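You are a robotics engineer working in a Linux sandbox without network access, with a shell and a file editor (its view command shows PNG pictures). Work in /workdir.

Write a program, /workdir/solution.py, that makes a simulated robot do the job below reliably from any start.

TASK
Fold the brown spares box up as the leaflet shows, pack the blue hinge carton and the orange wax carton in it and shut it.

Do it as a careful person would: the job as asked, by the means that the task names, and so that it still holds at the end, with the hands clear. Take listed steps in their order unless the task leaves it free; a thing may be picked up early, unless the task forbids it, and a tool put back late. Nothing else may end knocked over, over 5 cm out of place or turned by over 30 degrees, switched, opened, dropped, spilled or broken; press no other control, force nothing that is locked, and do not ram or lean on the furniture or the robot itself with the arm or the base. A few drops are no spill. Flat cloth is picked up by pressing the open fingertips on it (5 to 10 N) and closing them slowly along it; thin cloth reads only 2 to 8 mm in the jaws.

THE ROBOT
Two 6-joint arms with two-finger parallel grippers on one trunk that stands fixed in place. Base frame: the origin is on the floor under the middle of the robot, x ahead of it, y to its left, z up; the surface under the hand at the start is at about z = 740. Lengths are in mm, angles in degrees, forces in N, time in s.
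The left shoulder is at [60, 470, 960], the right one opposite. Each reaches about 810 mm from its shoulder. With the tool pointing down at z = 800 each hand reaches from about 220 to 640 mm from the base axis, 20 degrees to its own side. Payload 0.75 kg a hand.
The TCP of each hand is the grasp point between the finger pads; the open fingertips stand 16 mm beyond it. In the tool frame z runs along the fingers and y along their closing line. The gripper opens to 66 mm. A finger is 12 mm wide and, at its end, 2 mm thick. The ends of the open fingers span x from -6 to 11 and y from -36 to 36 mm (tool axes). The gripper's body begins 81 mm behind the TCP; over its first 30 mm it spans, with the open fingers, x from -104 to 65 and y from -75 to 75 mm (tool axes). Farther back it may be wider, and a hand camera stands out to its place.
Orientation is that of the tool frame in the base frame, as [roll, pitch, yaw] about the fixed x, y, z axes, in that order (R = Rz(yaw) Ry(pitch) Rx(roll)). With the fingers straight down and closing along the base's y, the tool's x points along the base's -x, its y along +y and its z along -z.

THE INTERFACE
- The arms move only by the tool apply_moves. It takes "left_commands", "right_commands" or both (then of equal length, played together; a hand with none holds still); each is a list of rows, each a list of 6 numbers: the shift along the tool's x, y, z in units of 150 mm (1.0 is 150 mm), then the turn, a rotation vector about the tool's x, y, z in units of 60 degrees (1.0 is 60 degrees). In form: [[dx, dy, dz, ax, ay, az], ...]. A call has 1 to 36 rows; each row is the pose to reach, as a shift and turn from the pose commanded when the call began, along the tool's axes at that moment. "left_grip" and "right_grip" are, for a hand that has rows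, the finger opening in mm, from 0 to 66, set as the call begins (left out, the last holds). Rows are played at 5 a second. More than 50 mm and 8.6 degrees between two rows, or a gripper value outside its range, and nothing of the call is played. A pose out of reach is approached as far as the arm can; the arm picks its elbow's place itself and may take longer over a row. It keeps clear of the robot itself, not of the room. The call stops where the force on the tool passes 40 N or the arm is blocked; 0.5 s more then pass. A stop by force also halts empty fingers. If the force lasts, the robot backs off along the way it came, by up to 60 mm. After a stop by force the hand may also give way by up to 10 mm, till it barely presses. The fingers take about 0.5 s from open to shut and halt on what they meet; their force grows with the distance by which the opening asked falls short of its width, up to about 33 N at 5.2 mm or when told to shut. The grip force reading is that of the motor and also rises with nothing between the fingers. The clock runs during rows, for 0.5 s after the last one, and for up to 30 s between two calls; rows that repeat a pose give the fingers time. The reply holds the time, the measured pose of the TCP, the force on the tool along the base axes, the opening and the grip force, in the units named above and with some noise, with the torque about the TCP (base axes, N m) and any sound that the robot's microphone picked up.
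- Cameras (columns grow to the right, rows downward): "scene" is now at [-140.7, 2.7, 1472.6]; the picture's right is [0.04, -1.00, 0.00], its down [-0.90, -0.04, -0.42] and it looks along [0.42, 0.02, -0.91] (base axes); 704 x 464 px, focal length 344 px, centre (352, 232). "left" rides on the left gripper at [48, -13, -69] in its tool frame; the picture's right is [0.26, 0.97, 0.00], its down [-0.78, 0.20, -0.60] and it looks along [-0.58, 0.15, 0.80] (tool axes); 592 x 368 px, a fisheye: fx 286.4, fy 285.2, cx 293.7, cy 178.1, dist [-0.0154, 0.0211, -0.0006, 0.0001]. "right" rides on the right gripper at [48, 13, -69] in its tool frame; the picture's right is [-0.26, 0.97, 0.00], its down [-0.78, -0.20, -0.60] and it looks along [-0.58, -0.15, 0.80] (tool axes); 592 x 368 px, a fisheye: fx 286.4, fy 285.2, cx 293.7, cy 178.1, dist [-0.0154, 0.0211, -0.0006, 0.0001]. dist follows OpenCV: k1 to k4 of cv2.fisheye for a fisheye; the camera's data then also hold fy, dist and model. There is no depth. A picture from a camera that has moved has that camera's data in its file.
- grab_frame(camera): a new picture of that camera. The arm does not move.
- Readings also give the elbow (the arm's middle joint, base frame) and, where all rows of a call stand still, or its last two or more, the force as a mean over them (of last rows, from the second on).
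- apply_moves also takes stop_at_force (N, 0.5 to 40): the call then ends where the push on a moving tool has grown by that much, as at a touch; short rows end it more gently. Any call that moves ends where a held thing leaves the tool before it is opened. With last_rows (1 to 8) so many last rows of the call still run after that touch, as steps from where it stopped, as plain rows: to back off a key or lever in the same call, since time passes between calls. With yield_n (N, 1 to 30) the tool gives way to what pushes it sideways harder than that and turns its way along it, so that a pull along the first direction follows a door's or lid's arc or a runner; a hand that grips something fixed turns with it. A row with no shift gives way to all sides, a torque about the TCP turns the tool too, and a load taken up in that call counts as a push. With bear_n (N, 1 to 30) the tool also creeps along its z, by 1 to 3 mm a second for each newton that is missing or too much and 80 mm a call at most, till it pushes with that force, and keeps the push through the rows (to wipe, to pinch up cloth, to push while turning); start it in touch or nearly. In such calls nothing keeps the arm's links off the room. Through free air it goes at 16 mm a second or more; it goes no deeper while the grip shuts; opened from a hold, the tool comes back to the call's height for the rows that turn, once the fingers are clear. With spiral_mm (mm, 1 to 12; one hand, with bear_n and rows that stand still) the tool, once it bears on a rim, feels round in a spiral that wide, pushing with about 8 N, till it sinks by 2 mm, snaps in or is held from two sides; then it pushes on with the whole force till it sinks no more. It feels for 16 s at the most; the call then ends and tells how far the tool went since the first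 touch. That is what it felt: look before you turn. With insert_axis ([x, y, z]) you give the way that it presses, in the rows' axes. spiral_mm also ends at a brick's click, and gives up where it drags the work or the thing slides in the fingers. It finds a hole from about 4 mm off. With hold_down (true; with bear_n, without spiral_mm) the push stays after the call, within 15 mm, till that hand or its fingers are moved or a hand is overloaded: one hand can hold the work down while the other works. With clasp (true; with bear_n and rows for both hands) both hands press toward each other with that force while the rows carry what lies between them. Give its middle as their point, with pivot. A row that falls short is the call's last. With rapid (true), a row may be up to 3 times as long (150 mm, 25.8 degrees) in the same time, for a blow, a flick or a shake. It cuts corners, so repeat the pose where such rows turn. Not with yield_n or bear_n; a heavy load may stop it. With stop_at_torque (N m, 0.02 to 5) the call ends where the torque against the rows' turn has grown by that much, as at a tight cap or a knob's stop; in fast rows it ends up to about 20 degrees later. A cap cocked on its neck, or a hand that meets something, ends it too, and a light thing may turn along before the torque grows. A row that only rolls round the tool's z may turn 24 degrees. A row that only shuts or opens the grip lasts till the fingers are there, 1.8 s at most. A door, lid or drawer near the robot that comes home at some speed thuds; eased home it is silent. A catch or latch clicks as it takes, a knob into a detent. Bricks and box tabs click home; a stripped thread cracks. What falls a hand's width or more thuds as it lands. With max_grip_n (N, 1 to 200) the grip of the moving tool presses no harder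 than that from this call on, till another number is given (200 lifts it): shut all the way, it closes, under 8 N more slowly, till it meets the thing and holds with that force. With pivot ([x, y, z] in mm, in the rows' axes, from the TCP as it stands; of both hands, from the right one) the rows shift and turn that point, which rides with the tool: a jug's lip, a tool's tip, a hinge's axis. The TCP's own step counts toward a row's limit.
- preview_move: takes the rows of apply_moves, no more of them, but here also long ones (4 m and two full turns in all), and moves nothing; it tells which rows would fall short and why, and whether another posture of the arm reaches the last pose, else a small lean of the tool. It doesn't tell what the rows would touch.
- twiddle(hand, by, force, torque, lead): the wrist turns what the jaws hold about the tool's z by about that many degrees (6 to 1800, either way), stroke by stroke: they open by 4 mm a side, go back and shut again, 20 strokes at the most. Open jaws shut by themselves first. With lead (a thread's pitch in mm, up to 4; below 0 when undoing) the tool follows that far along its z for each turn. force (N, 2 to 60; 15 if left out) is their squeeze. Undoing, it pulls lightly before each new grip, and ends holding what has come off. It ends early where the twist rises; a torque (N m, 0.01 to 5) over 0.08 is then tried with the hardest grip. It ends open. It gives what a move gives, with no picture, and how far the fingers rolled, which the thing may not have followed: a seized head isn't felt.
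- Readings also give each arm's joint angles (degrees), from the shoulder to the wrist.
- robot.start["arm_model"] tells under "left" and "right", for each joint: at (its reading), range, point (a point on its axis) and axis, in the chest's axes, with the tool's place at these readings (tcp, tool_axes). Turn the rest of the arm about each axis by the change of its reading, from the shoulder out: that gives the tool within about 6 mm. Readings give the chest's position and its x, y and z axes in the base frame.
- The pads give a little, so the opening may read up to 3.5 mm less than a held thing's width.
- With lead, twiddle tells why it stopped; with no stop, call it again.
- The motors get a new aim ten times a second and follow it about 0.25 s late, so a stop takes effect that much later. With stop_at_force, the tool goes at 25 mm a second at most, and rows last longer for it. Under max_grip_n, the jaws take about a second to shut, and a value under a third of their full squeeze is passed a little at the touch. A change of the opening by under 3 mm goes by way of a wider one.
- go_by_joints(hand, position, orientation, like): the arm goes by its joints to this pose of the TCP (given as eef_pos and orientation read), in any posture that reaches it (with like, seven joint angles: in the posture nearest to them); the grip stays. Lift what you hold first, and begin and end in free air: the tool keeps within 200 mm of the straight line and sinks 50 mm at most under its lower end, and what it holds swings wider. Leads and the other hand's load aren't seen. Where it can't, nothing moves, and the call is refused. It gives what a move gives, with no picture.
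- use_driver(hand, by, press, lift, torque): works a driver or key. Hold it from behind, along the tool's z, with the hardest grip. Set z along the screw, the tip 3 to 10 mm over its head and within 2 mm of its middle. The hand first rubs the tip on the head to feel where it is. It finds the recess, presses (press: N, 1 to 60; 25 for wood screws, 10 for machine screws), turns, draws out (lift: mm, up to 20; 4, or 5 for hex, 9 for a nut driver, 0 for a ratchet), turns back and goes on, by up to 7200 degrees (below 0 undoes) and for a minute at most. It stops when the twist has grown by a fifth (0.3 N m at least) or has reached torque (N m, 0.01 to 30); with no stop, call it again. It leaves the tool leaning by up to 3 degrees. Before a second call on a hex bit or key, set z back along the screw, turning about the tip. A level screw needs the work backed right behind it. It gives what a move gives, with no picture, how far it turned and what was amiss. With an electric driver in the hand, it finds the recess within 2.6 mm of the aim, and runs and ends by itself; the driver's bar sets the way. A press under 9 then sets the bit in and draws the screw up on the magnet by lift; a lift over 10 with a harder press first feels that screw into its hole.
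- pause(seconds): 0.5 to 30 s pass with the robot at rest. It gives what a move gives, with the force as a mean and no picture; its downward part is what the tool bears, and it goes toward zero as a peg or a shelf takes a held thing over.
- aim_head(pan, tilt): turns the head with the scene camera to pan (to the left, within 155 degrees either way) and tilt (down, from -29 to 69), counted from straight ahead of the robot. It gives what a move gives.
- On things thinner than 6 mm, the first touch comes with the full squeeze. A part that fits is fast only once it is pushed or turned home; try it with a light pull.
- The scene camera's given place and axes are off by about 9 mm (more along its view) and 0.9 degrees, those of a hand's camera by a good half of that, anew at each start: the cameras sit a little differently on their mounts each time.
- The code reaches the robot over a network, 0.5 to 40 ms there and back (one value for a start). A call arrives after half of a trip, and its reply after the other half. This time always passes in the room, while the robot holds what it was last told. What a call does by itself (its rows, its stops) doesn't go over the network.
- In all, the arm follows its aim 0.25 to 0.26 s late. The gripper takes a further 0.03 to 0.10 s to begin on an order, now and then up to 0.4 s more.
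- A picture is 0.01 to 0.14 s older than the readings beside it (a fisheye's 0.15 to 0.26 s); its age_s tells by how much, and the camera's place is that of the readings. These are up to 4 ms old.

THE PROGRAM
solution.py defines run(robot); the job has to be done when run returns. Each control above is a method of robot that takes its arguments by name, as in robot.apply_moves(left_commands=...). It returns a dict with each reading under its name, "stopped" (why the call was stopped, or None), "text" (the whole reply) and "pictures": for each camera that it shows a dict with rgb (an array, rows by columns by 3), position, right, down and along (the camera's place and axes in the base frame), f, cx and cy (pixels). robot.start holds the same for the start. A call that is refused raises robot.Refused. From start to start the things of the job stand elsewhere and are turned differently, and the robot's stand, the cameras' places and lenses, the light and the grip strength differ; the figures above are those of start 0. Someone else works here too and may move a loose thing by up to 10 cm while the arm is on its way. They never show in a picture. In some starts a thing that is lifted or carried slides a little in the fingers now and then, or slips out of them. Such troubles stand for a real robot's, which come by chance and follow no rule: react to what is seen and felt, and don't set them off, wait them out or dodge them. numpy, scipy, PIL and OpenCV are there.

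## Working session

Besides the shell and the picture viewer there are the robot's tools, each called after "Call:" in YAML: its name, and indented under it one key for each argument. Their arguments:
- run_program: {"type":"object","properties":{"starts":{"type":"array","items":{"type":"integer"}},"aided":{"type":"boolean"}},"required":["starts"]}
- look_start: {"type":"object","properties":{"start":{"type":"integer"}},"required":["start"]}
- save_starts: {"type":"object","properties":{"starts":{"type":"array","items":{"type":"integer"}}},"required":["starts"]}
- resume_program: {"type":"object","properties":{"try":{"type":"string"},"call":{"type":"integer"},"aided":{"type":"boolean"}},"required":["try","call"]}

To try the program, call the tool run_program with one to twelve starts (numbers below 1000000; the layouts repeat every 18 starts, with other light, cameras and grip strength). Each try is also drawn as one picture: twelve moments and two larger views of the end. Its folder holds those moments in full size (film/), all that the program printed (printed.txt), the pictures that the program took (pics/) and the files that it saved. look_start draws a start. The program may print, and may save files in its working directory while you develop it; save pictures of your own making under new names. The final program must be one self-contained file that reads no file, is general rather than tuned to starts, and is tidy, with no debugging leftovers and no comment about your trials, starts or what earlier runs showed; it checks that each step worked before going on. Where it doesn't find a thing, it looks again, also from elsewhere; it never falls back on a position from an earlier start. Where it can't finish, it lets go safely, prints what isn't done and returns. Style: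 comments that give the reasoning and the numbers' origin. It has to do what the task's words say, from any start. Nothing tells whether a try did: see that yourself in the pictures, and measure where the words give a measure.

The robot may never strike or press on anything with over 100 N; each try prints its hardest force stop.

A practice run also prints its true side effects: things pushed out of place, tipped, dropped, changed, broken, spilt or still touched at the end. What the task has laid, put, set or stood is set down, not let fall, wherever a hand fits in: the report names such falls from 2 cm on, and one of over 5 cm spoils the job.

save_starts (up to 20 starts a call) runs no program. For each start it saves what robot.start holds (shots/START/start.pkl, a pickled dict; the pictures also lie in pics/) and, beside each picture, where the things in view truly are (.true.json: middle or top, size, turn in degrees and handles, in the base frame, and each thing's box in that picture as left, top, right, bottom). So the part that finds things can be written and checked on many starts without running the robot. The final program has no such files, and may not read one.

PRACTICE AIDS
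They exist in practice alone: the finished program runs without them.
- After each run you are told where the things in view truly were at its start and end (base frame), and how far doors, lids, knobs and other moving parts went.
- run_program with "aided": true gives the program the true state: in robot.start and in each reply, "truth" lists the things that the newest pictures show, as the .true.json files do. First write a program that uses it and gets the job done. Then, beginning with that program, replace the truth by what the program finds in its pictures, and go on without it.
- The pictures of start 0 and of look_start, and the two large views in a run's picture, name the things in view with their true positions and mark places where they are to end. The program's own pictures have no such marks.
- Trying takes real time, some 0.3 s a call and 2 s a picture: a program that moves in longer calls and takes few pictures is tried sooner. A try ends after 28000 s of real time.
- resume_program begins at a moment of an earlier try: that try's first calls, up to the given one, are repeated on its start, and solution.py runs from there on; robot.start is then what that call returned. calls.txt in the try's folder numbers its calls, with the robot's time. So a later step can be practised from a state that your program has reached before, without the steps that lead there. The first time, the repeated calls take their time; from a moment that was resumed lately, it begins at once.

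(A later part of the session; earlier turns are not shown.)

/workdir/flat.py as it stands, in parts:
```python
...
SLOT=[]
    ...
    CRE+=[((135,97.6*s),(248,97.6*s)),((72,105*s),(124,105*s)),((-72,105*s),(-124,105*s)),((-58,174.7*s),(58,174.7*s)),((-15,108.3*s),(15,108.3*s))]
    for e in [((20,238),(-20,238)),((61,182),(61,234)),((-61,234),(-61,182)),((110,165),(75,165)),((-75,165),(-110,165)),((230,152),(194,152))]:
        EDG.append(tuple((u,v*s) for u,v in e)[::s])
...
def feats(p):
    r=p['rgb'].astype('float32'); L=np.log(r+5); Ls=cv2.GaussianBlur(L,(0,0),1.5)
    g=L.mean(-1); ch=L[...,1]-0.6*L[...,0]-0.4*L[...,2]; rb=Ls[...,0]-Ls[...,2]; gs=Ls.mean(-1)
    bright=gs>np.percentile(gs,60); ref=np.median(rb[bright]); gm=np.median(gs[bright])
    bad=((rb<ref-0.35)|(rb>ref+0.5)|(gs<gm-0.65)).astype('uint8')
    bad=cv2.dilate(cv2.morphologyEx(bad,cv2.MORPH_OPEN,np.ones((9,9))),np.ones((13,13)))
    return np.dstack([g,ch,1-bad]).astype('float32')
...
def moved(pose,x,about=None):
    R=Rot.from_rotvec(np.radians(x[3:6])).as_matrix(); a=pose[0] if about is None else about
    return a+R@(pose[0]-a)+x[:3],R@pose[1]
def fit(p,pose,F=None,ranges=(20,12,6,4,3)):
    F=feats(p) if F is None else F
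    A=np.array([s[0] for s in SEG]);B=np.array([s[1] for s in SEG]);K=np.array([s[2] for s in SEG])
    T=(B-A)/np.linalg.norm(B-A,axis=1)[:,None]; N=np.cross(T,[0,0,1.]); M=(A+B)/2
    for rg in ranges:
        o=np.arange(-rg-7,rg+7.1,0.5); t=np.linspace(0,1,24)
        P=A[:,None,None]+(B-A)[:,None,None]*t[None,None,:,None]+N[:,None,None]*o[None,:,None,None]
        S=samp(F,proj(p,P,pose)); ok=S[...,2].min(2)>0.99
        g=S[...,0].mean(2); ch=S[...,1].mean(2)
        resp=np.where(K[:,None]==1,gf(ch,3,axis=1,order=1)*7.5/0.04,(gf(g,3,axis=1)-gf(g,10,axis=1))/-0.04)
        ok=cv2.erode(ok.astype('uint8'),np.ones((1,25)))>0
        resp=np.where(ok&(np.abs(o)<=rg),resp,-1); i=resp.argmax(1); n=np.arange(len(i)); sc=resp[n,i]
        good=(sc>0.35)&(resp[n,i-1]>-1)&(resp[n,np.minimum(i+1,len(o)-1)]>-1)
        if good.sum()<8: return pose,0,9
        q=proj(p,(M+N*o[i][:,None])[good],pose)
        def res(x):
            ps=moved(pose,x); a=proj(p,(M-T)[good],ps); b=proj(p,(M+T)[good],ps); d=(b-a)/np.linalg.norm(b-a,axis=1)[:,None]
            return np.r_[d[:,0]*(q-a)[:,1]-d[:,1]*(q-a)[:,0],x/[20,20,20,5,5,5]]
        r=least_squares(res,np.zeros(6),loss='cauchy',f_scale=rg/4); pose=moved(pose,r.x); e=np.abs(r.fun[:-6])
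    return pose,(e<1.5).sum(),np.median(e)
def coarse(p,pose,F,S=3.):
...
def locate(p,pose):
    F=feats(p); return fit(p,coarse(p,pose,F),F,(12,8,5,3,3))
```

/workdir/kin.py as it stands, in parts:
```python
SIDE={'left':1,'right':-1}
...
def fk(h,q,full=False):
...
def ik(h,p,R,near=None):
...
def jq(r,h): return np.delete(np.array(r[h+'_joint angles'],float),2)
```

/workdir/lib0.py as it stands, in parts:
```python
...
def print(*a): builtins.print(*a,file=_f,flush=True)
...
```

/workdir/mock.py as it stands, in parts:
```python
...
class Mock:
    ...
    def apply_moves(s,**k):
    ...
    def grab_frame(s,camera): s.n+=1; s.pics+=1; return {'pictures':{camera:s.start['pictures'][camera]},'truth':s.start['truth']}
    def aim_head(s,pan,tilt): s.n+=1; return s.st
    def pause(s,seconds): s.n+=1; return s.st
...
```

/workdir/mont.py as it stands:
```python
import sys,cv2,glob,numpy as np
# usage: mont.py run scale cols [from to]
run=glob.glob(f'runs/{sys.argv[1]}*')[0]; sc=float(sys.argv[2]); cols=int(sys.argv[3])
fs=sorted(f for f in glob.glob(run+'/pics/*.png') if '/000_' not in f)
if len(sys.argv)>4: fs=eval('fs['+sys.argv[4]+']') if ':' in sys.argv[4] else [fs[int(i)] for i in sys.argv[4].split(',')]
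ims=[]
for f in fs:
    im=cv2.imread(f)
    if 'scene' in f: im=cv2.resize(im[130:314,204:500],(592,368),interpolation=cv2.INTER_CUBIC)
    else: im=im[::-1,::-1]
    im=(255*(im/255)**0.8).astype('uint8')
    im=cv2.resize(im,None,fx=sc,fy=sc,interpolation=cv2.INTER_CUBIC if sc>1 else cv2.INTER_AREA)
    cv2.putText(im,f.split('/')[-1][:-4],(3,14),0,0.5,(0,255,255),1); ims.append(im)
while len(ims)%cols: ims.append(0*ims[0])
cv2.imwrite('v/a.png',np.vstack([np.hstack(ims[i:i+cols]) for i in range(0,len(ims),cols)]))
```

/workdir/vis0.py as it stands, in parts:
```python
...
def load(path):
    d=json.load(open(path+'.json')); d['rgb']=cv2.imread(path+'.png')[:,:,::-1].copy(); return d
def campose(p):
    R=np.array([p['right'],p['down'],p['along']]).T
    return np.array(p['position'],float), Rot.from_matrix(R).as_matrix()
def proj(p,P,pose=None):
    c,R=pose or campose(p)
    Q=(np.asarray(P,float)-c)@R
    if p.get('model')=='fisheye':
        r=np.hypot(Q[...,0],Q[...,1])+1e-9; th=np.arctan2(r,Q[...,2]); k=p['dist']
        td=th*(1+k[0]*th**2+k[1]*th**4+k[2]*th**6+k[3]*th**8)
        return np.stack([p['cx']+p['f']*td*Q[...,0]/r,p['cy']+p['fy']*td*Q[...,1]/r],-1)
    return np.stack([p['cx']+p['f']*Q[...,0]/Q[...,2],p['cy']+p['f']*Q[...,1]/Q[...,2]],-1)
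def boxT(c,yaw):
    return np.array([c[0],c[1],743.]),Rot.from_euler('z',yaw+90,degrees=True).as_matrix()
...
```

View /workdir/v/a.png

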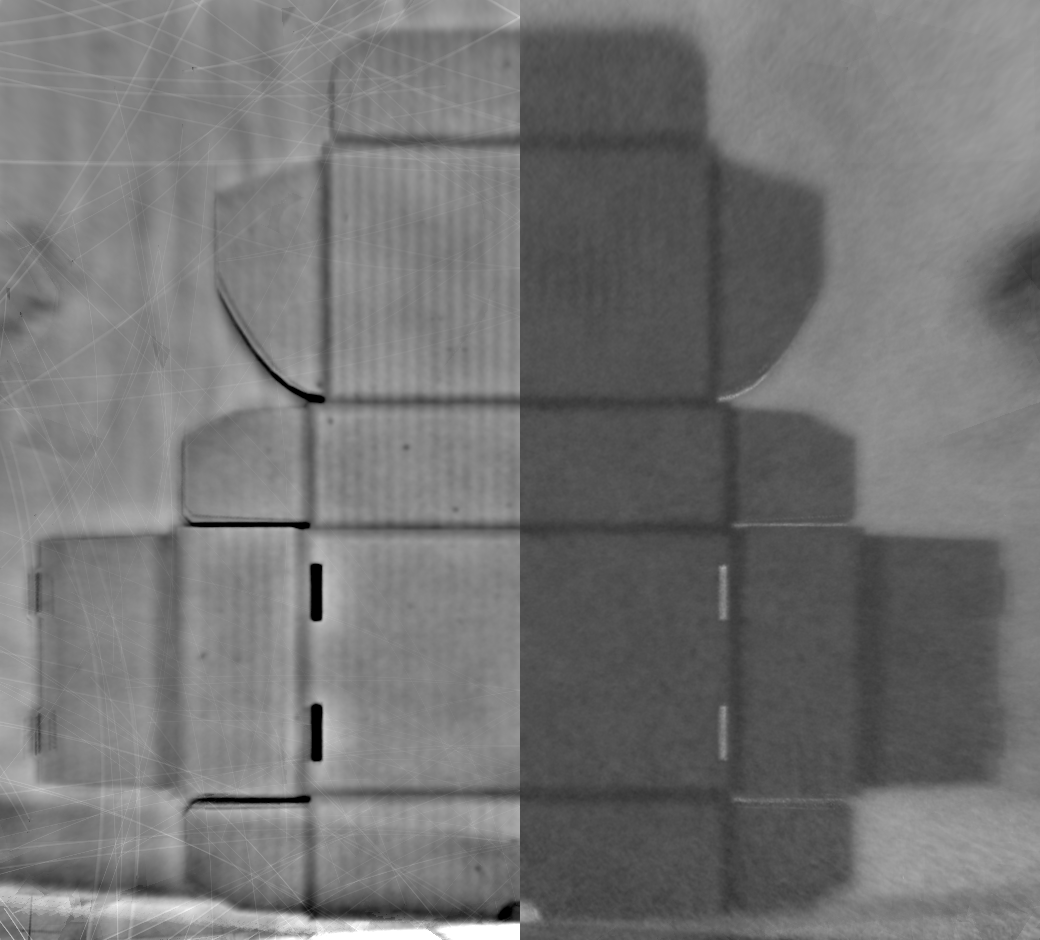

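```bash
cd /workdir; sed -i 's/165)/168)/g; s/238)/239.7)/g; s/101.5\*s/101.9*s/g; s/(61,182),(61,234)/(62.7,182),(60.3,234)/; s/(-61,234),(-61,182)/(-60.3,234),(-62.7,182)/' flat.py
python3 - <<'E'
s=open('/workdir/flat.py').read()
s=s.replace("    SLOT+=[","    SLOT+=[((68,112*s),(68,160*s)),((-68,112*s),(-68,160*s)),")
s=s.replace("    return pose,(e<1.5)","    fit.obs=((M-T)[good],(M+T)[good],q)\n    return pose,(e<1.5)")
open('/workdir/flat.py','w').write(s)
E
cat > t.py <<'E'
from flat import *
exec(open('kin.py').read())
np.set_printoptions(precision=2)
def grav(h,q):
    p,R,ax,pts=fk(h,q,True)
    ms=[(0.8,pts[1]+0.7*(pts[2]-pts[1]),1),(0.85,pts[2]+0.6*(pts[3]-pts[2]),2),(0.9,pts[3]+0.45*(p-pts[3]),4)]
    return np.array([sum(m*np.cross((c-pts[j])/1000,[0,0,-9.81])@ax[j] for m,c,k in ms if k>=j) for j in range(6)])
for run in ['008_start3','008_start21']:
  L=pickle.load(open(f'runs/{run}/log.pkl','rb')); T=boxT([304,30],-93.3)
  for H in SIDE:
    D=[]
    for h,p,r,c in L:
        if h!=H: continue
        P=np.array(r[h+'_eef_pos']);R=Rot.from_euler('xyz',r[h+'_orientation'],degrees=True).as_matrix(); q=ik(h,P,R,jq(r,h))
        cp=campose(p); D.append(dict(p=p,q=q,F=feats(p),m=(R.T@(cp[0]-P),R.T@cp[1]),g=grav(h,q)))
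    def pred(d,x):
        dq=x[:6].copy(); dq[[1,2,3,4]]+=x[12:16]*d['g'][[1,2,3,4]]; dq[[3,4]]+=x[16:18]*np.tanh(d['g'][[3,4]]/0.05)
        P,R=fk(H,d['q']+dq); m=moved(d['m'],x[6:12])
        return T[1].T@(P+R@m[0]-T[0]),T[1].T@R@m[1]
    x=np.zeros(18)
    def res(x,sig):
        o=[]
        for d in D:
            if d['n']<nmin: continue
            ps=pred(d,x); A,B,q=d['obs']; a=proj(d['p'],A,ps); b=proj(d['p'],B,ps); t=(b-a)/np.linalg.norm(b-a,axis=1)[:,None]
            o.append(t[:,0]*(q-a)[:,1]-t[:,1]*(q-a)[:,0])
        return np.r_[np.concatenate(o),x/sig]
    full=np.array([3]*6+[3]*3+[.5]*3+[1]*6,float)
    for it in range(3):
        nmin=22 if it==0 else 12
        for d in D:
            d['ps'],d['n'],e=locate(d['p'],pred(d,x)) if it==0 else fit(d['p'],pred(d,x),d['F'],(8,5,3)); d['obs']=fit.obs
        r=least_squares(res,x,args=(full,),loss='soft_l1'); x=r.x
    print(run,H,[d['n'].item() if d['n'] else 0 for d in D],np.std([d['m'][0] for d in D],0))
    for name,off in [('full',[]),('noback',[16,17]),('noflex',range(12,18))]:
        sig=full.copy(); sig[list(off)]=1e-4; x0=x.copy(); x0[list(off)]=0
        r=least_squares(res,x0,args=(sig,),loss='soft_l1',x_scale=sig)
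        print(' ',name,np.median(np.abs(r.fun)).round(2),r.x[:6],r.x[6:12],r.x[12:],'poserr',np.median([np.abs(pred(d,r.x)[0]-d['ps'][0]) for d in D if d['n']>22],0))
E
time python3 t.py
```

```text
Traceback (most recent call last):
  File "/workdir/t.py", line 15, in <module>
    cp=campose(p); D.append(dict(p=p,q=q,F=feats(p),m=(R.T@(cp[0]-P),R.T@cp[1]),g=grav(h,q)))
  File "/workdir/vis0.py", line 8, in campose
    R=np.array([p['right'],p['down'],p['along']]).T
                ~^^^^^^^^^
TypeError: 'NoneType' object is not subscriptable

real	0m0.876s
user	0m0.662s
sys	0m0.166s
```

```bash
cd /workdir; sed -i 's/if h!=H: continue/if h!=H or p is None: continue/' t.py; time python3 t.py; cp t.py calib_fit.py
```

```text
Traceback (most recent call last):
  File "/workdir/t.py", line 32, in <module>
    d['ps'],d['n'],e=locate(d['p'],pred(d,x)) if it==0 else fit(d['p'],pred(d,x),d['F'],(8,5,3)); d['obs']=fit.obs
                                                                                                           ^^^^^^^
AttributeError: 'function' object has no attribute 'obs'

real	0m1.545s
user	0m1.036s
sys	0m0.246s
```

```bash
cd /workdir; echo "fit.obs=None" >> flat.py; time python3 t.py
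```

```text
008_start3 left [32, 45, 27, 30, 25, 37, 34, 25, 34, 33, 24, 35, 35, 21, 31, 33, 36, 39, 45, 38, 38, 28] [0.54 0.61 0.41]
  full 0.49 [-1.13 -0.99  0.41  3.26 -0.64  1.05] [ 2.8  -3.18 -4.52  0.18 -0.65 -0.03] [ 0.03  0.15  0.7   0.01  0.01 -0.11] poserr [0.88 1.23 0.82]
  noback 0.49 [-1.13 -1.    0.4   3.26 -0.56  1.06] [ 2.79 -3.18 -4.54  0.18 -0.64 -0.03] [ 0.03  0.15  0.73 -0.05  0.   -0.  ] poserr [0.89 1.21 0.83]
  noflex 0.63 [-1.09 -0.29  0.54  3.16 -0.34  1.03] [ 3.68 -3.66 -5.89  0.04 -0.83 -0.08] [ 0.  0.  0. -0.  0. -0.] poserr [0.88 0.96 1.1 ]
008_start3 right [35, 25, 31, 28, 32, 17, 43, 18, 37, 35, 27, 36, 29, 35, 40, 34, 23, 31, 36, 24, 33, 26] [0.3  0.41 0.21]
  full 0.45 [ 1.43  0.79 -0.38 -4.79  0.5  -0.92] [ 2.04  0.12 -1.48  0.14  0.08  0.02] [-0.04 -0.04 -0.83  0.56  0.04 -0.09] poserr [0.29 0.65 0.53]
  noback 0.47 [ 1.43  0.77 -0.5  -4.78  0.5  -0.92] [ 2.06  0.14 -1.49  0.15  0.1   0.03] [-0.04 -0.   -0.71  0.21  0.   -0.  ] poserr [0.27 0.64 0.56]
  noflex 0.58 [ 1.38  0.09 -0.22 -4.69  0.4  -0.94] [ 1.59  0.12  0.18  0.11  0.16 -0.  ] [-0. -0. -0.  0. -0.  0.] poserr [0.56 0.72 0.6 ]
008_start21 left [29, 44, 25, 33, 26, 42, 36, 21, 38, 35, 23, 36, 32, 15, 28, 34, 39, 42, 48, 40, 35, 25] [0.56 0.22 0.33]
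  full 0.43 [-1.14 -0.86  0.5   3.32 -0.65  0.04] [ 0.59 -6.8  -2.2  -0.19 -0.31 -0.01] [ 0.03  0.05  0.47 -0.03 -0.01 -0.15] poserr [0.75 1.02 0.47]
  noback 0.42 [-1.14 -0.89  0.51  3.32 -0.53  0.05] [ 0.58 -6.8  -2.24 -0.19 -0.3  -0.01] [ 0.04  0.05  0.45 -0.1  -0.   -0.  ] poserr [0.77 1.05 0.47]
  noflex 0.58 [-1.1  -0.3   0.42  3.25 -0.36  0.02] [ 1.15 -7.1  -2.92 -0.29 -0.42 -0.07] [ 0.  0.  0. -0.  0. -0.] poserr [0.68 1.04 0.48]
008_start21 right [32, 25, 26, 27, 29, 17, 37, 19, 38, 34, 30, 36, 29, 35, 40, 35, 21, 25, 33, 22, 29, 24] [0.3  0.24 0.18]
  full 0.38 [ 1.47  0.82 -0.43 -4.85  0.68 -0.86] [-7.16 -2.86  2.54  0.31 -0.19 -0.01] [-0.04 -0.02 -0.72  0.11  0.11 -0.02] poserr [0.55 0.9  0.51]
  noback 0.4 [ 1.46  0.86 -0.48 -4.82  0.68 -0.86] [-7.11 -2.87  2.6   0.29 -0.18 -0.01] [-0.04 -0.01 -0.31  0.03  0.   -0.  ] poserr [0.51 0.87 0.5 ]
  noflex 0.45 [ 1.44  0.21 -0.24 -4.79  0.54 -0.88] [-7.45 -2.94  3.56  0.23 -0.11 -0.03] [-0. -0. -0.  0. -0.  0.] poserr [0.43 1.23 0.59]
real	0m32.976s
user	0m36.535s
sys	0m1.012s
```

```bash
cd /workdir; cat >> kin.py <<'E'
def grav(h,q):
    p,R,ax,pts=fk(h,q,True)
    ms=[(0.8,pts[1]+0.7*(pts[2]-pts[1]),1),(0.85,pts[2]+0.6*(pts[3]-pts[2]),2),(0.9,pts[3]+0.45*(p-pts[3]),4)]
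    return np.array([sum(m*np.cross((c-pts[j])/1000,[0,0,-9.81])@ax[j] for m,c,k in ms if k>=j) for j in range(6)])
E
cat > t.py <<'E'
from vis0 import *
exec(open('kin.py').read())
np.set_printoptions(precision=3)
for run in ['008_start3','008_start21']:
  L=pickle.load(open(f'runs/{run}/log.pkl','rb'))
  for H in SIDE:
    prev=None; D=[]
    for h,p,r,c in L[1:]:
        if h!=H: continue
        q=ik(h,np.array(r[h+'_eef_pos']),Rot.from_euler('xyz',r[h+'_orientation'],degrees=True).as_matrix(),jq(r,h)); q=(q+jq(r,h))/2
        if prev is not None:
            rv=Rot.from_matrix(c[1].T@prev[1]).as_rotvec()
            path=np.array([ik(h,c[0]+t*(prev[0]-c[0]),c[1]@Rot.from_rotvec(rv*t).as_matrix(),q) for t in np.linspace(1,0,20)])
            D.append((qp,path,q,grav(h,q)))
        prev=c; qp=q
    Q0,PA,Q,G=[np.array(x) for x in zip(*D)]
    print(run,H)
    for j in range(6):
        def res(x):
            q=Q0[:,j]; c=x[0]+x[1]*G[:,j]; b=x[2]+x[3]*abs(G[:,j])
            for k in range(20): q=np.clip(q,PA[:,k,j]+c-b,PA[:,k,j]+c+b)
            return np.r_[q-Q[:,j],x*[.3,.3,0,.3]]
        r=least_squares(res,[0,0,.2,0],loss='soft_l1',f_scale=.1)
        print(' ',j,r.x,'rms',r.fun.std().round(3),'G',G[:,j].min().round(1),G[:,j].max().round(1))
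E
python3 t.py
```

```text
008_start3 left
  0 [-0.022  0.     0.141  0.   ] rms 0.122 G 0.0 0.0
  1 [-0.694  0.15   0.372  0.058] rms 0.188 G 5.6 10.0
  2 [ 0.645 -0.307  0.506 -0.012] rms 0.333 G 2.7 3.8
  3 [-0.159 -0.171  0.112  0.184] rms 0.116 G -0.5 0.2
  4 [-0.022 -0.565  0.209  0.127] rms 0.247 G -0.5 -0.0
  5 [ 0.02  -0.     0.191  0.   ] rms 0.188 G 0.0 0.0
008_start3 right
  0 [-0.009  0.     0.053  0.   ] rms 0.128 G 0.0 0.0
  1 [-0.514  0.118  0.235  0.069] rms 0.185 G 6.6 10.8
  2 [ 0.015 -0.016  1.334 -0.265] rms 0.33 G 3.3 4.1
  3 [-0.136 -0.147  0.163  0.117] rms 0.127 G -0.5 0.2
  4 [ 0.045  0.144  0.229 -0.338] rms 0.167 G -0.4 0.2
  5 [-0.067  0.     0.127  0.   ] rms 0.203 G 0.0 0.0
008_start21 left
  0 [0.031 0.    0.143 0.   ] rms 0.135 G 0.0 0.0
  1 [-0.645  0.141 -0.061  0.106] rms 0.138 G 5.6 10.0
  2 [ 0.262 -0.188 -0.051  0.14 ] rms 0.25 G 2.7 3.8
  3 [-0.281 -0.311  0.109  0.317] rms 0.137 G -0.5 0.2
  4 [ 0.094 -0.296  0.168  0.209] rms 0.173 G -0.5 -0.0
  5 [0.123 0.    0.129 0.   ] rms 0.232 G 0.0 0.0
008_start21 right
  0 [0.019 0.    0.104 0.   ] rms 0.121 G 0.0 0.0
  1 [-1.622  0.268  1.222 -0.044] rms 0.259 G 6.6 10.9
  2 [ 3.915 -1.193  3.437 -0.904] rms 0.738 G 3.3 4.1
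  3 [ 0.019 -0.64   0.265 -0.223] rms 0.124 G -0.5 0.2
  4 [ 0.035 -0.372  0.165  0.129] rms 0.489 G -0.4 0.2
  5 [-0.033  0.     0.1    0.   ] rms 0.201 G 0.0 0.0
```

```bash
cd /workdir; cat > t.py <<'E'
from flat import *
X={('008_start3','left'):[2.8,-3.18,-4.52,0.18,-0.65,-0.03],('008_start3','right'):[2.04,0.12,-1.48,0.14,0.08,0.02],('008_start21','left'):[0.59,-6.8,-2.2,-0.19,-0.31,-0.01],('008_start21','right'):[-7.16,-2.86,2.54,0.31,-0.19,-0.01]}
ims=[]
for (run,H),x in X.items():
    L=[l for l in pickle.load(open(f'runs/{run}/log.pkl','rb')) if l[0]==H and l[1] is not None]
    ms=[]
    for h,p,r,c in L:
        P=np.array(r[h+'_eef_pos']);R=Rot.from_euler('xyz',r[h+'_orientation'],degrees=True).as_matrix();cp=campose(p); ms.append((R.T@(cp[0]-P),R.T@cp[1]))
    m0=(np.mean([m[0] for m in ms],0),Rot.from_matrix([m[1] for m in ms]).mean().as_matrix()); m=moved(m0,np.array(x))
    print(run,H,m0[0].round(2).tolist(),m0[1].T.round(4).tolist())
    im=np.mean([l[1]['rgb'] for l in L],0); S=4
    im=cv2.resize((255*(im[60:210,160:430,::-1]/255)**.6).astype('uint8'),None,fx=S,fy=S,interpolation=cv2.INTER_CUBIC)
    for y in (33,35,-33,-35):
        for xx in (-3,8):
            q=(proj(p,[xx,y,16],m)-[160,60]+.5)*S-.5; cv2.circle(im,tuple(int(v) for v in q),2,(0,255,0) if abs(y)==33 else (0,0,255),-1)
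    ims.append(np.hstack([im[:,:330],im[:,-330:]]))
cv2.imwrite('v/a.png',np.vstack([np.hstack(ims[:2]),np.hstack(ims[2:])]))
E
python3 t.py
```

```text
008_start3 left [47.04, -13.43, -69.31] [[0.2568, 0.9665, 0.0003], [-0.775, 0.2061, -0.5974], [-0.5775, 0.1531, 0.8019]]
008_start3 right [48.28, 12.74, -68.68] [[-0.2549, 0.967, 0.0008], [-0.7762, -0.2041, -0.5965], [-0.5766, -0.1526, 0.8026]]
008_start21 left [48.01, -13.38, -69.17] [[0.2556, 0.9668, -0.0015], [-0.7763, 0.2043, -0.5964], [-0.5762, 0.1536, 0.8027]]
008_start21 right [47.81, 12.93, -68.77] [[-0.2564, 0.9666, -0.001], [-0.7747, -0.2061, -0.5978], [-0.578, -0.1525, 0.8016]]
```

View /workdir/v/a.png

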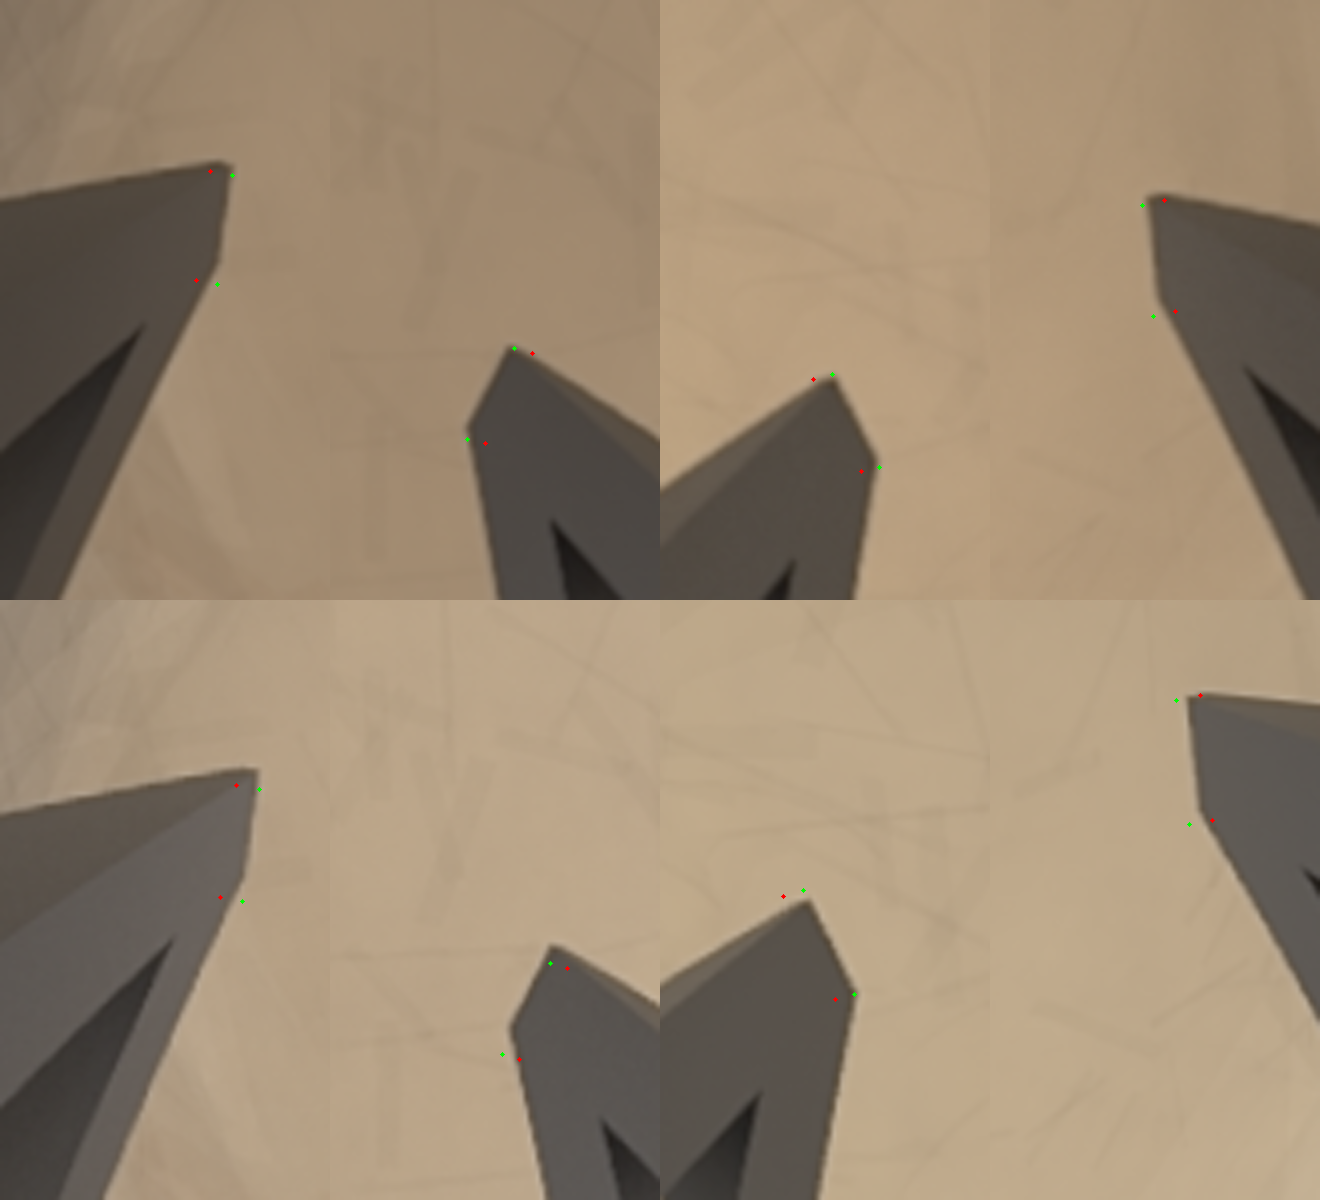

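```bash
cd /workdir; cat > ctl.py <<'E'
import numpy as np, cv2, time, pickle, builtins
from scipy.spatial.transform import Rotation as Rot
np.set_printoptions(precision=1, suppress=True, linewidth=200)
_f=open('log.txt','w')
def print(*a): builtins.print(*a,file=_f,flush=True)
DOWN = np.array([[-1.,0,0],[0,1,0],[0,0,-1]])
def V(*a): return np.array(a,float)
def rot(axis, deg):
    axis = np.array({'x':[1,0,0],'y':[0,1,0],'z':[0,0,1]}[axis] if isinstance(axis,str) else axis, float)
    return Rot.from_rotvec(axis/np.linalg.norm(axis)*np.radians(deg)).as_matrix()
def rpy(o): return Rot.from_euler('xyz', o, degrees=True).as_matrix()
def frame(z, x=None, y=None):
    z=np.array(z,float); z/=np.linalg.norm(z)
    if x is not None:
        x=np.array(x,float); x-=z*(x@z); x/=np.linalg.norm(x); y=np.cross(z,x)
    else:
        y=np.array(y,float); y-=z*(y@z); y/=np.linalg.norm(y); x=np.cross(y,z)
    return np.array([x,y,z]).T
def sd(a): return np.sin(np.radians(a))
def cd(a): return np.cos(np.radians(a))
def tr(r):
    T={t['name']:t for t in r.get('truth',[])}
    o=''
    if 'brown spares box' in T:
        b=T['brown spares box']; o+="box %d,%d,%d y%d t%d "%(*b['centre'],b['yaw']+90,b['tilt'])
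    for n in sorted(T):
        if 'now' in T[n] and abs(T[n]['now'])>0.5: o+=''.join(w[0] for w in n[17:].split())+f"={T[n]['now']:.0f} "
    return o
TIP=V(2,0,16)
CAL={'left':([-1.13,-0.99,0.41,3.26,-0.6,1.05],[0,0.03,0.15,0.7,0,0]),'right':([1.43,0.77,-0.5,-4.78,0.5,-0.92],[0,-0.04,0,-0.71,0.2,0])}
KJ=V(4.0,5.5,4.5,1.4,1.1,0.3)
class Arm:
    def __init__(s,h,r):
        s.h=h; s.off,s.flex=map(np.array,CAL[h]); s.bias=np.zeros(6); s.read(r); s.sync(); s.grip=None
    def read(s,r):
        h=s.h; s.raw=np.array(r[h+'_eef_pos'],float),rpy(r[h+'_orientation']); q=jq(r,h); q2=ik(h,*s.raw,q)
        s.q=(q+q2)/2 if q2 is not None and np.abs(q-q2).max()<0.6 else q
        s.pose=fk(h,s.q+s.dq(s.q)); s.F=np.array(r[h+'_ft_force']); s.w=r[h+'_grip_width']
    def sync(s): s.cmd=s.raw; s.qd=s.q.copy(); s.goal=s.pose; s.s=np.zeros(6); s.push=np.zeros(3)
    def dq(s,q): return s.off+s.flex*grav(s.h,q)
    def aim(s,p,R,F):
        q=ik(s.h,p,R,s.qd)
        if q is None: raise ValueError(f'{s.h} cannot reach {p}')
        q=q-s.dq(q); s.s=np.clip(s.s+(q-s.qd)/0.12,-1,1); s.qd=q; s.goal=(p,R); s.push=F
        g=grav(s.h,q); P,_,ax,pts=fk(s.h,q,True)
        c=q+s.bias+V(0,0.6-0.135*g[1],0.3,0,0,0)+s.s*V(.12,0.1*abs(g[1]),.45,.15,.2,.12)+np.cross(ax,(P-pts)/1000)@F/KJ
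        return fk(s.h,c)
class Bot:
    def __init__(s,robot):
        s.r=robot; s.last=robot.start; s.a={h:Arm(h,robot.start) for h in SIDE}; s.tip={h:TIP for h in SIDE}; s.box()
    def box(s,C=None,yaw=None):
        if C is None:
            T={t['name']:t for t in s.last['truth']}['brown spares box']; C=T['centre']; yaw=T['yaw']+90
        s.C=V(C[0],C[1],740); s.B=rot('z',yaw)
    def now(s,h,goal=False):
        p,R=s.a[h].goal if goal else s.a[h].pose
        return s.B.T@(p+R@s.tip[h]-s.C),s.B.T@R
    def path(s,h,ways,step):
        p,R=s.now(h,True); F=s.B.T@s.a[h].push; o=[]
        for w in ways:
            p2=p if w[0] is None else np.array(w[0],float); R2=w[1] if len(w)>1 and w[1] is not None else R; F2=np.array(w[2],float) if len(w)>2 else np.zeros(3)
            rv=Rot.from_matrix(R.T@R2).as_rotvec(); n=max(1,int(np.ceil(max(np.linalg.norm(p2-p)/step,np.degrees(np.linalg.norm(rv))/6.5))))
            for t in np.arange(1,n+1)/n:
                Rt=s.B@R@Rot.from_rotvec(rv*t).as_matrix(); o.append((s.C+s.B@(p+(p2-p)*t)-Rt@s.tip[h],Rt,s.B@(F+(F2-F)*t)))
            p,R,F=p2,R2,F2
        return o
    def go(s,L=None,R=None,gl=None,gr=None,step=30,tag='',**kw):
        P={h:s.path(h,w if isinstance(w,list) else [w],step) for h,w in (('left',L),('right',R)) if w is not None}
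        G={'left':gl,'right':gr}
        for h in SIDE:
            if G[h] is not None and h not in P: P[h]=[(*s.a[h].goal,s.a[h].push)]
        return s.play(P,G,tag,**kw)
    def play(s,P,G={},tag='',**kw):
        n=max(map(len,P.values())); C={h:[s.a[h].aim(*p[min(i,len(p)-1)]) for i in range(n)] for h,p in P.items()}
        rows=[]; prev={h:s.a[h].cmd for h in P}
        for i in range(n):
            rv={h:Rot.from_matrix(prev[h][1].T@C[h][i][1]).as_rotvec() for h in P}
            m=int(np.ceil(max(max(np.linalg.norm(C[h][i][0]-prev[h][0])/49,np.degrees(np.linalg.norm(rv[h]))/8.4,.1) for h in P)))
            rows+=[{h:(prev[h][0]+(C[h][i][0]-prev[h][0])*t,prev[h][1]@Rot.from_rotvec(rv[h]*t).as_matrix()) for h in P} for t in np.arange(1,m+1)/m]; prev=rows[-1]
        for i in range(0,len(rows),20):
            args=dict(kw)
            for h in P:
                p0,R0=s.a[h].cmd
                args[h+'_commands']=[[float(v) for v in np.r_[R0.T@(w[h][0]-p0)/150,np.degrees(Rot.from_matrix(R0.T@w[h][1]).as_rotvec())/60]] for w in rows[i:i+20]]
                if G.get(h) is not None and i==0: args[h+'_grip']=float(G[h])
                s.a[h].cmd=rows[i:i+20][-1][h]
            s.last=s.r.apply_moves(**args); s.n+=1
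            for h in SIDE: s.a[h].read(s.last)
            for k in s.last:
                if not k.startswith(('left_','right_','left joints','right joints','chest','head')) and k not in ('stopped','text','t','truth','pictures'): print('   NOTE',k,s.last[k])
            if s.last['stopped']:
                print('STOP',s.last['stopped'])
                for h in P: s.a[h].sync()
                break
        if tag is not None:
            print(f'#{s.n} {tag}',*[f"{h[0].upper()} {s.now(h)[0]} e{s.now(h)[0]-s.now(h,True)[0]} F{(s.B.T@s.a[h].F).round().astype(int)} w{s.a[h].w:.1f}" for h in P],tr(s.last))
        s.saved[s.n]=pickle.dumps(({h:vars(s.a[h]) for h in SIDE},s.tip,s.C,s.B))
        return s.last
    n=0; saved={}
    def joint(s,L=None,R=None,gl=None,gr=None,tag='joint',flip=False):
        P={}
        for h,w in (('left',L),('right',R)):
            if w is None: continue
            a=s.a[h]; Rw=s.B@w[1]; q0=a.qd+a.dq(a.qd); q1=ik(h,s.C+s.B@np.array(w[0],float)-Rw@s.tip[h],Rw)
            if flip: q1=(q1*[1,1,1,1,-1,1]+[0,0,0,180,0,180]+180)%360-180
            n=int(np.ceil(np.abs((q1-q0)*[2,2,1.5,1,1,1]).max()/6+.01)); P[h]=[(*fk(h,q0+(q1-q0)*t),np.zeros(3)) for t in np.arange(1,n+1)/n]
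        return s.play(P,{'left':gl,'right':gr},tag)
    def trim(s,h,n=1):
        a=s.a[h]
        for i in range(n):
            a.bias=a.bias+np.clip(a.qd-a.q,-.6,.6)*0.8; s.play({h:[(*a.goal,a.push)]},tag='trim')
    def pic(s,*cs):
        for c in cs:
            r=s.r.grab_frame(camera=c); s.n+=1; print(f'#{s.n} PIC',c,tr(r)); s.saved[s.n]=s.saved.get(s.n-1)
            s.pics.append((c,r['pictures'][c],{h:(s.a[h].q,s.a[h].w) for h in SIDE},r.get('truth')))
        return r
    pics=[]
    def head(s,pan,tilt): s.r.aim_head(pan=pan,tilt=tilt); s.n+=1; s.saved[s.n]=s.saved.get(s.n-1)
E
cat > wrap.py <<'E'
def run(robot):
    import traceback,builtins
    b=Bot(robot)
    if STATE:
        b.n=STATE[0]; A,b.tip,b.C,b.B=pickle.loads(STATE[1])
        for h in A:
            vars(b.a[h]).update(A[h])
            if type(robot).__name__=='Mock': robot.c[h]=A[h]['cmd']; robot.q[h]=A[h]['q']
    try: main(b)
    except Exception: builtins.print(traceback.format_exc()[-700:])
    pickle.dump(b.saved,open('saved.pkl','wb')); pickle.dump(b.pics,open('pics.pkl','wb'))
    robot.aim_head(pan=150,tilt=-20)
E
cat > mk.py <<'E'
# usage: mk.py exp.py [run call]  -> solution.py for an experiment (optionally resumed), then mock it
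import sys,glob,pickle,os
st=None
if len(sys.argv)>2:
    n=int(sys.argv[3]); st=(n,pickle.load(open(glob.glob(f'runs/{sys.argv[2]}*')[0]+'/saved.pkl','rb'))[n])
open('solution.py','w').write(open('ctl.py').read()+open('kin.py').read()+open(sys.argv[1]).read()+f'STATE={st!r}\n'+open('wrap.py').read())
os.system('python3 mock.py')
E
cat > e1.py <<'E'
def main(b):
    b.box([304,30],-3.3)
    b.head(0,55)
    Rr=frame([0.45*cd(75),0.9*cd(75),-sd(75)],x=[-0.45,-0.9,0])
    Rl=frame([0,-cd(32),-sd(32)],x=[-1,0,0]); b.tip['left']=V(2,35,16)
    b.joint(R=([0,-40,60],Rr),L=([0,255,80],Rl),gr=0)
    b.pic('scene')
    b.go(R=([0,-40,12],),L=([0,252,10],),step=15)
    b.trim('left');b.trim('right')
    b.go(R=([0,-40,3],),step=3)
    b.go(R=([0,-40,3],None,[0,0,-10]),step=3)
    for z in (4,2,0,-1,-2): b.go(L=([0,252,z],),step=2)
    for v in range(248,218,-3): b.go(L=([0,v,-1.5],),step=2)
    b.pic('left')
    for k in range(1,6): b.go(L=([0,220,2*k],),step=1)
    b.pic('left')
E
python3 mk.py e1.py
```

```text
mock ok 31 calls 3 pics 27 s
```

Call:
run_program:
  starts: [3]
  aided: true

```text
start 3: the program ran to its end; ended at 32 s after 31 calls; force stops 0; side effects: spares box is still touched; spares box left inner is still touched; picture: runs/009_start3/film.png
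truly, at the start (base frame, mm): brown spares box middle [304.0, 30.0, 741.0], turned -93.0 degrees; blue hinge carton middle [433.0, 365.0, 749.0], turned 136.0 degrees; brown spares box inside top [308.0, 30.0, 743.0], turned -93.0 degrees; orange wax carton middle [458.0, -264.0, 749.0], turned 51.0 degrees; brown spares box left wall top middle [314.0, 205.0, 741.0], turned to 0.0 degrees (shut 90.0, open 0.0); brown spares box left outer wall middle [312.0, 170.0, 741.0], turned to 0.0 degrees (shut 90.0, open 0.0); brown spares box left back ear middle [408.0, 159.0, 741.0], turned to 0.0 degrees (shut 90.0, open 0.0); brown spares box left inner wall middle [316.0, 239.0, 741.0], turned to 0.0 degrees (shut 90.0, open 0.0); brown spares box right outer wall middle [296.0, -110.0, 741.0], turned to 0.0 degrees (shut 90.0, open 0.0); brown spares box right back ear middle [392.0, -110.0, 741.0], turned to 0.0 degrees (shut 90.0, open 0.0); brown spares box right wall top middle [294.0, -144.0, 741.0], turned to 0.0 degrees (shut 90.0, open 0.0); brown spares box right inner wall middle [292.0, -179.0, 741.0], turned to 0.0 degrees (shut 90.0, open 0.0); brown spares box right front ear middle [199.0, -99.0, 741.0], turned to -0.0 degrees (shut 90.0, open 0.0); brown spares box left front ear middle [215.0, 170.0, 741.0], turned to -0.0 degrees (shut 90.0, open 0.0); brown spares box left lid wing middle [507.0, 139.0, 741.0], turned to 0.0 degrees (shut 90.0, open 0.0); brown spares box back wall middle [402.0, 24.0, 741.0], turned to -0.0 degrees (shut 90.0, open 0.0)
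truly, at the end (base frame, mm): brown spares box middle [305.0, 28.0, 741.0], turned -94.0 degrees; blue hinge carton middle [433.0, 365.0, 749.0], turned 136.0 degrees; brown spares box inside top [309.0, 28.0, 743.0], turned -94.0 degrees; orange wax carton middle [458.0, -264.0, 749.0], turned 51.0 degrees; brown spares box left inner wall middle [318.0, 237.0, 745.0], turned to 2.1 degrees (shut 90.0, open 0.0); brown spares box left wall top middle [316.0, 203.0, 742.0], turned to 2.0 degrees (shut 90.0, open 0.0); brown spares box right outer wall middle [296.0, -112.0, 742.0], turned to 0.1 degrees (shut 90.0, open 0.0); brown spares box left outer wall middle [314.0, 168.0, 742.0], turned to 0.7 degrees (shut 90.0, open 0.0); brown spares box front wall middle [207.0, 34.0, 742.0], turned to 0.1 degrees (shut 90.0, open 0.0); brown spares box back wall middle [403.0, 22.0, 741.0], turned to 0.0 degrees (shut 90.0, open 0.0); brown spares box right wall top middle [293.0, -146.0, 742.0], turned to -0.0 degrees (shut 90.0, open 0.0); brown spares box right front ear middle [199.0, -100.0, 742.0], turned to 0.0 degrees (shut 90.0, open 0.0); brown spares box right back ear middle [392.0, -113.0, 742.0], turned to 0.0 degrees (shut 90.0, open 0.0); brown spares box left back ear middle [410.0, 156.0, 742.0], turned to 0.0 degrees (shut 90.0, open 0.0); brown spares box left front ear middle [217.0, 169.0, 742.0], turned to -0.0 degrees (shut 90.0, open 0.0); brown spares box right inner wall middle [291.0, -181.0, 742.0], turned to -0.0 degrees (shut 90.0, open 0.0)
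truly, parts that move: brown spares box left wall top turns from 90 (shut) to 0 (open) degrees: 0 at the start, 0 to 2 on the way, 2 at the end; brown spares box left outer wall turns from 90 (shut) to 0 (open) degrees: 0 at the start, 0 to 0.7 on the way, 0.7 at the end; brown spares box left back ear turns from 90 (shut) to 0 (open) degrees: 0 at the start, 0 to 0 on the way, 0 at the end; brown spares box left inner wall turns from 90 (shut) to 0 (open) degrees: 0 at the start, 0 to 2.1 on the way, 2.1 at the end; brown spares box right outer wall turns from 90 (shut) to 0 (open) degrees: 0 at the start, 0 to 0.1 on the way, 0.1 at the end; brown spares box right back ear turns from 90 (shut) to 0 (open) degrees: 0 at the start, 0 to 0 on the way, 0 at the end; brown spares box right wall top turns from 90 (shut) to 0 (open) degrees: 0 at the start, 0 to 0 on the way, -0 at the end; brown spares box right inner wall turns from 90 (shut) to 0 (open) degrees: 0 at the start, 0 to 0 on the way, -0 at the end
```

```bash
cd /workdir; cat runs/009*/log.txt | cut -c1-170; python3 mont.py 009 1 3
```

```text
#2 joint L [ -1.2 253.4  79.2] e[-1.2 -1.6 -0.8] F[ 2 -1  4] w66.0 R [  0.1 -40.6  58.8] e[ 0.1 -0.6 -1.2] F[2 1 4] w0.0 box 304,30,741 y-3 t0 
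#3 PIC scene box 304,30,741 y-3 t0 
#4  L [  1.  248.2   9.8] e[ 1.  -3.8 -0.2] F[-6  1  5] w66.0 R [  0.4 -40.3  10.7] e[ 0.4 -0.3 -1.3] F[0 0 5] w0.0 box 304,30,741 y-3 t0 
#5 trim L [  0.9 249.7   8.5] e[ 0.9 -2.3 -1.5] F[-1 -1 -1] w66.0 box 304,30,741 y-3 t0 
#6 trim R [ -0.7 -42.6   8.7] e[-0.7 -2.6 -3.3] F[2 4 1] w0.0 box 304,30,741 y-3 t0 
#7  R [ -0.6 -42.    4.9] e[-0.6 -2.   1.9] F[-1 -3  6] w0.0 box 304,30,741 y-3 t0 
#8  R [ -0.5 -41.7   4.7] e[-0.5 -1.7  1.7] F[-1 -3 13] w0.0 box 304,30,741 y-3 t0 
#9  L [  0.4 250.8   4.9] e[ 0.4 -1.2  0.9] F[-2  1  6] w66.0 box 304,30,741 y-3 t0 
#10  L [ -0.3 250.8   3.5] e[-0.3 -1.2  1.5] F[-5  1  6] w66.0 box 304,30,741 y-3 t0 
#11  L [  0.6 251.    2.3] e[ 0.6 -1.   2.3] F[-7  3 11] w65.3 box 304,30,741 y-3 t0 
#12  L [  0.6 251.    2.1] e[ 0.6 -1.   3.1] F[-6  2 13] w64.8 box 304,30,741 y-3 t0 
#13  L [  0.5 251.1   2. ] e[ 0.5 -0.9  4. ] F[-10   4  15] w64.8 box 304,30,741 y-3 t0 
#14  L [  0.5 251.    2.2] e[0.5 3.  3.7] F[-13   7  14] w65.0 box 304,30,741 y-3 t0 
#15  L [  1.7 250.2   2.3] e[1.7 5.2 3.8] F[-9 11 14] w65.0 box 304,30,741 y-3 t0 
#16  L [  4.  248.3   2.2] e[4.  6.3 3.7] F[-7 10 12] w65.3 box 304,30,741 y-3 t0 
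#17  L [  5.2 246.5   2.4] e[5.2 7.5 3.9] F[-4 12 10] w65.5 box 304,30,741 y-3 t0 
#18  L [  6.5 243.2   2.5] e[6.5 7.2 4. ] F[-4 12  9] w65.5 box 304,30,741 y-3 t0 
#19  L [  6.5 239.9   2.6] e[6.5 6.9 4.1] F[-4  9  7] w65.5 box 304,30,741 y-3 t0 
#20  L [  6.4 239.5   2.5] e[6.4 9.5 4. ] F[-6 14 12] w65.5 box 304,30,741 y-3 t0 
#21  L [  6.9 239.1   2.3] e[ 6.9 12.1  3.8] F[-7 18 16] w65.5 box 304,30,741 y-4 t0 
#22  L [  8.4 238.5   2.4] e[ 8.4 14.5  3.9] F[-5 19 17] w65.5 box 304,29,741 y-4 t0 
#23  L [  8.3 238.6   2. ] e[ 8.3 17.6  3.5] F[-9 23 18] w65.0 box 304,29,741 y-4 t0 
#24 PIC left box 304,29,741 y-4 t0 
#25  L [  8.7 237.7   2.6] e[ 8.7 17.7  0.6] F[ 4 16 -5] w66.0 box 305,28,741 y-4 t0 
#26  L [  8.6 237.7   2.5] e[ 8.6 17.7 -1.5] F[ 5 14 -9] w66.0 box 305,28,741 y-4 t0 
#27  L [  8.7 237.6   4.5] e[ 8.7 17.6 -1.5] F[  6  12 -11] w66.0 box 305,28,741 y-4 t0 low=1 
#28  L [  8.3 237.5   6.6] e[ 8.3 17.5 -1.4] F[  7  12 -10] w66.0 box 305,28,741 y-4 t0 liw=1 low=1 lwt=1 
#29  L [  8.4 237.4   8.4] e[ 8.4 17.4 -1.6] F[  5  11 -10] w66.0 box 305,28,741 y-4 t0 liw=2 low=1 lwt=2 
#30 PIC left box 305,28,741 y-4 t0 liw=2 low=1 lwt=2 
```

```bash
cd /workdir; cat > e1.py <<'E'
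def main(b):
    for z in (14,18,22,26,30): b.go(L=([0,218,z],),step=2)
    def arc(a,r=105): return V(0,108+r*cd(a),1.5+r*sd(a))
    for a in (25,35,45): b.go(L=(arc(a),),step=5)
    b.pic('left')
    b.go(L=(arc(20,100),),step=5)
    b.go(L=(arc(8,100),),step=5)
    b.go(L=[(arc(a),) for a in (20,30,45)],step=10)
    for a in (60,75,90): b.go(L=(arc(a),),step=5)
    b.pic('left')
    for a in (80,70,60,50,40,30,20): b.go(L=(arc(a),),step=10)
    b.pic('left')
    r=b.r.pause(seconds=10); print(tr(r))
    b.r.aim_head(pan=150,tilt=-20); b.r.grab_frame(camera='scene')
E
python3 mk.py e1.py 009 30
```

```text
mock ok 28 calls 4 pics 27 s
```

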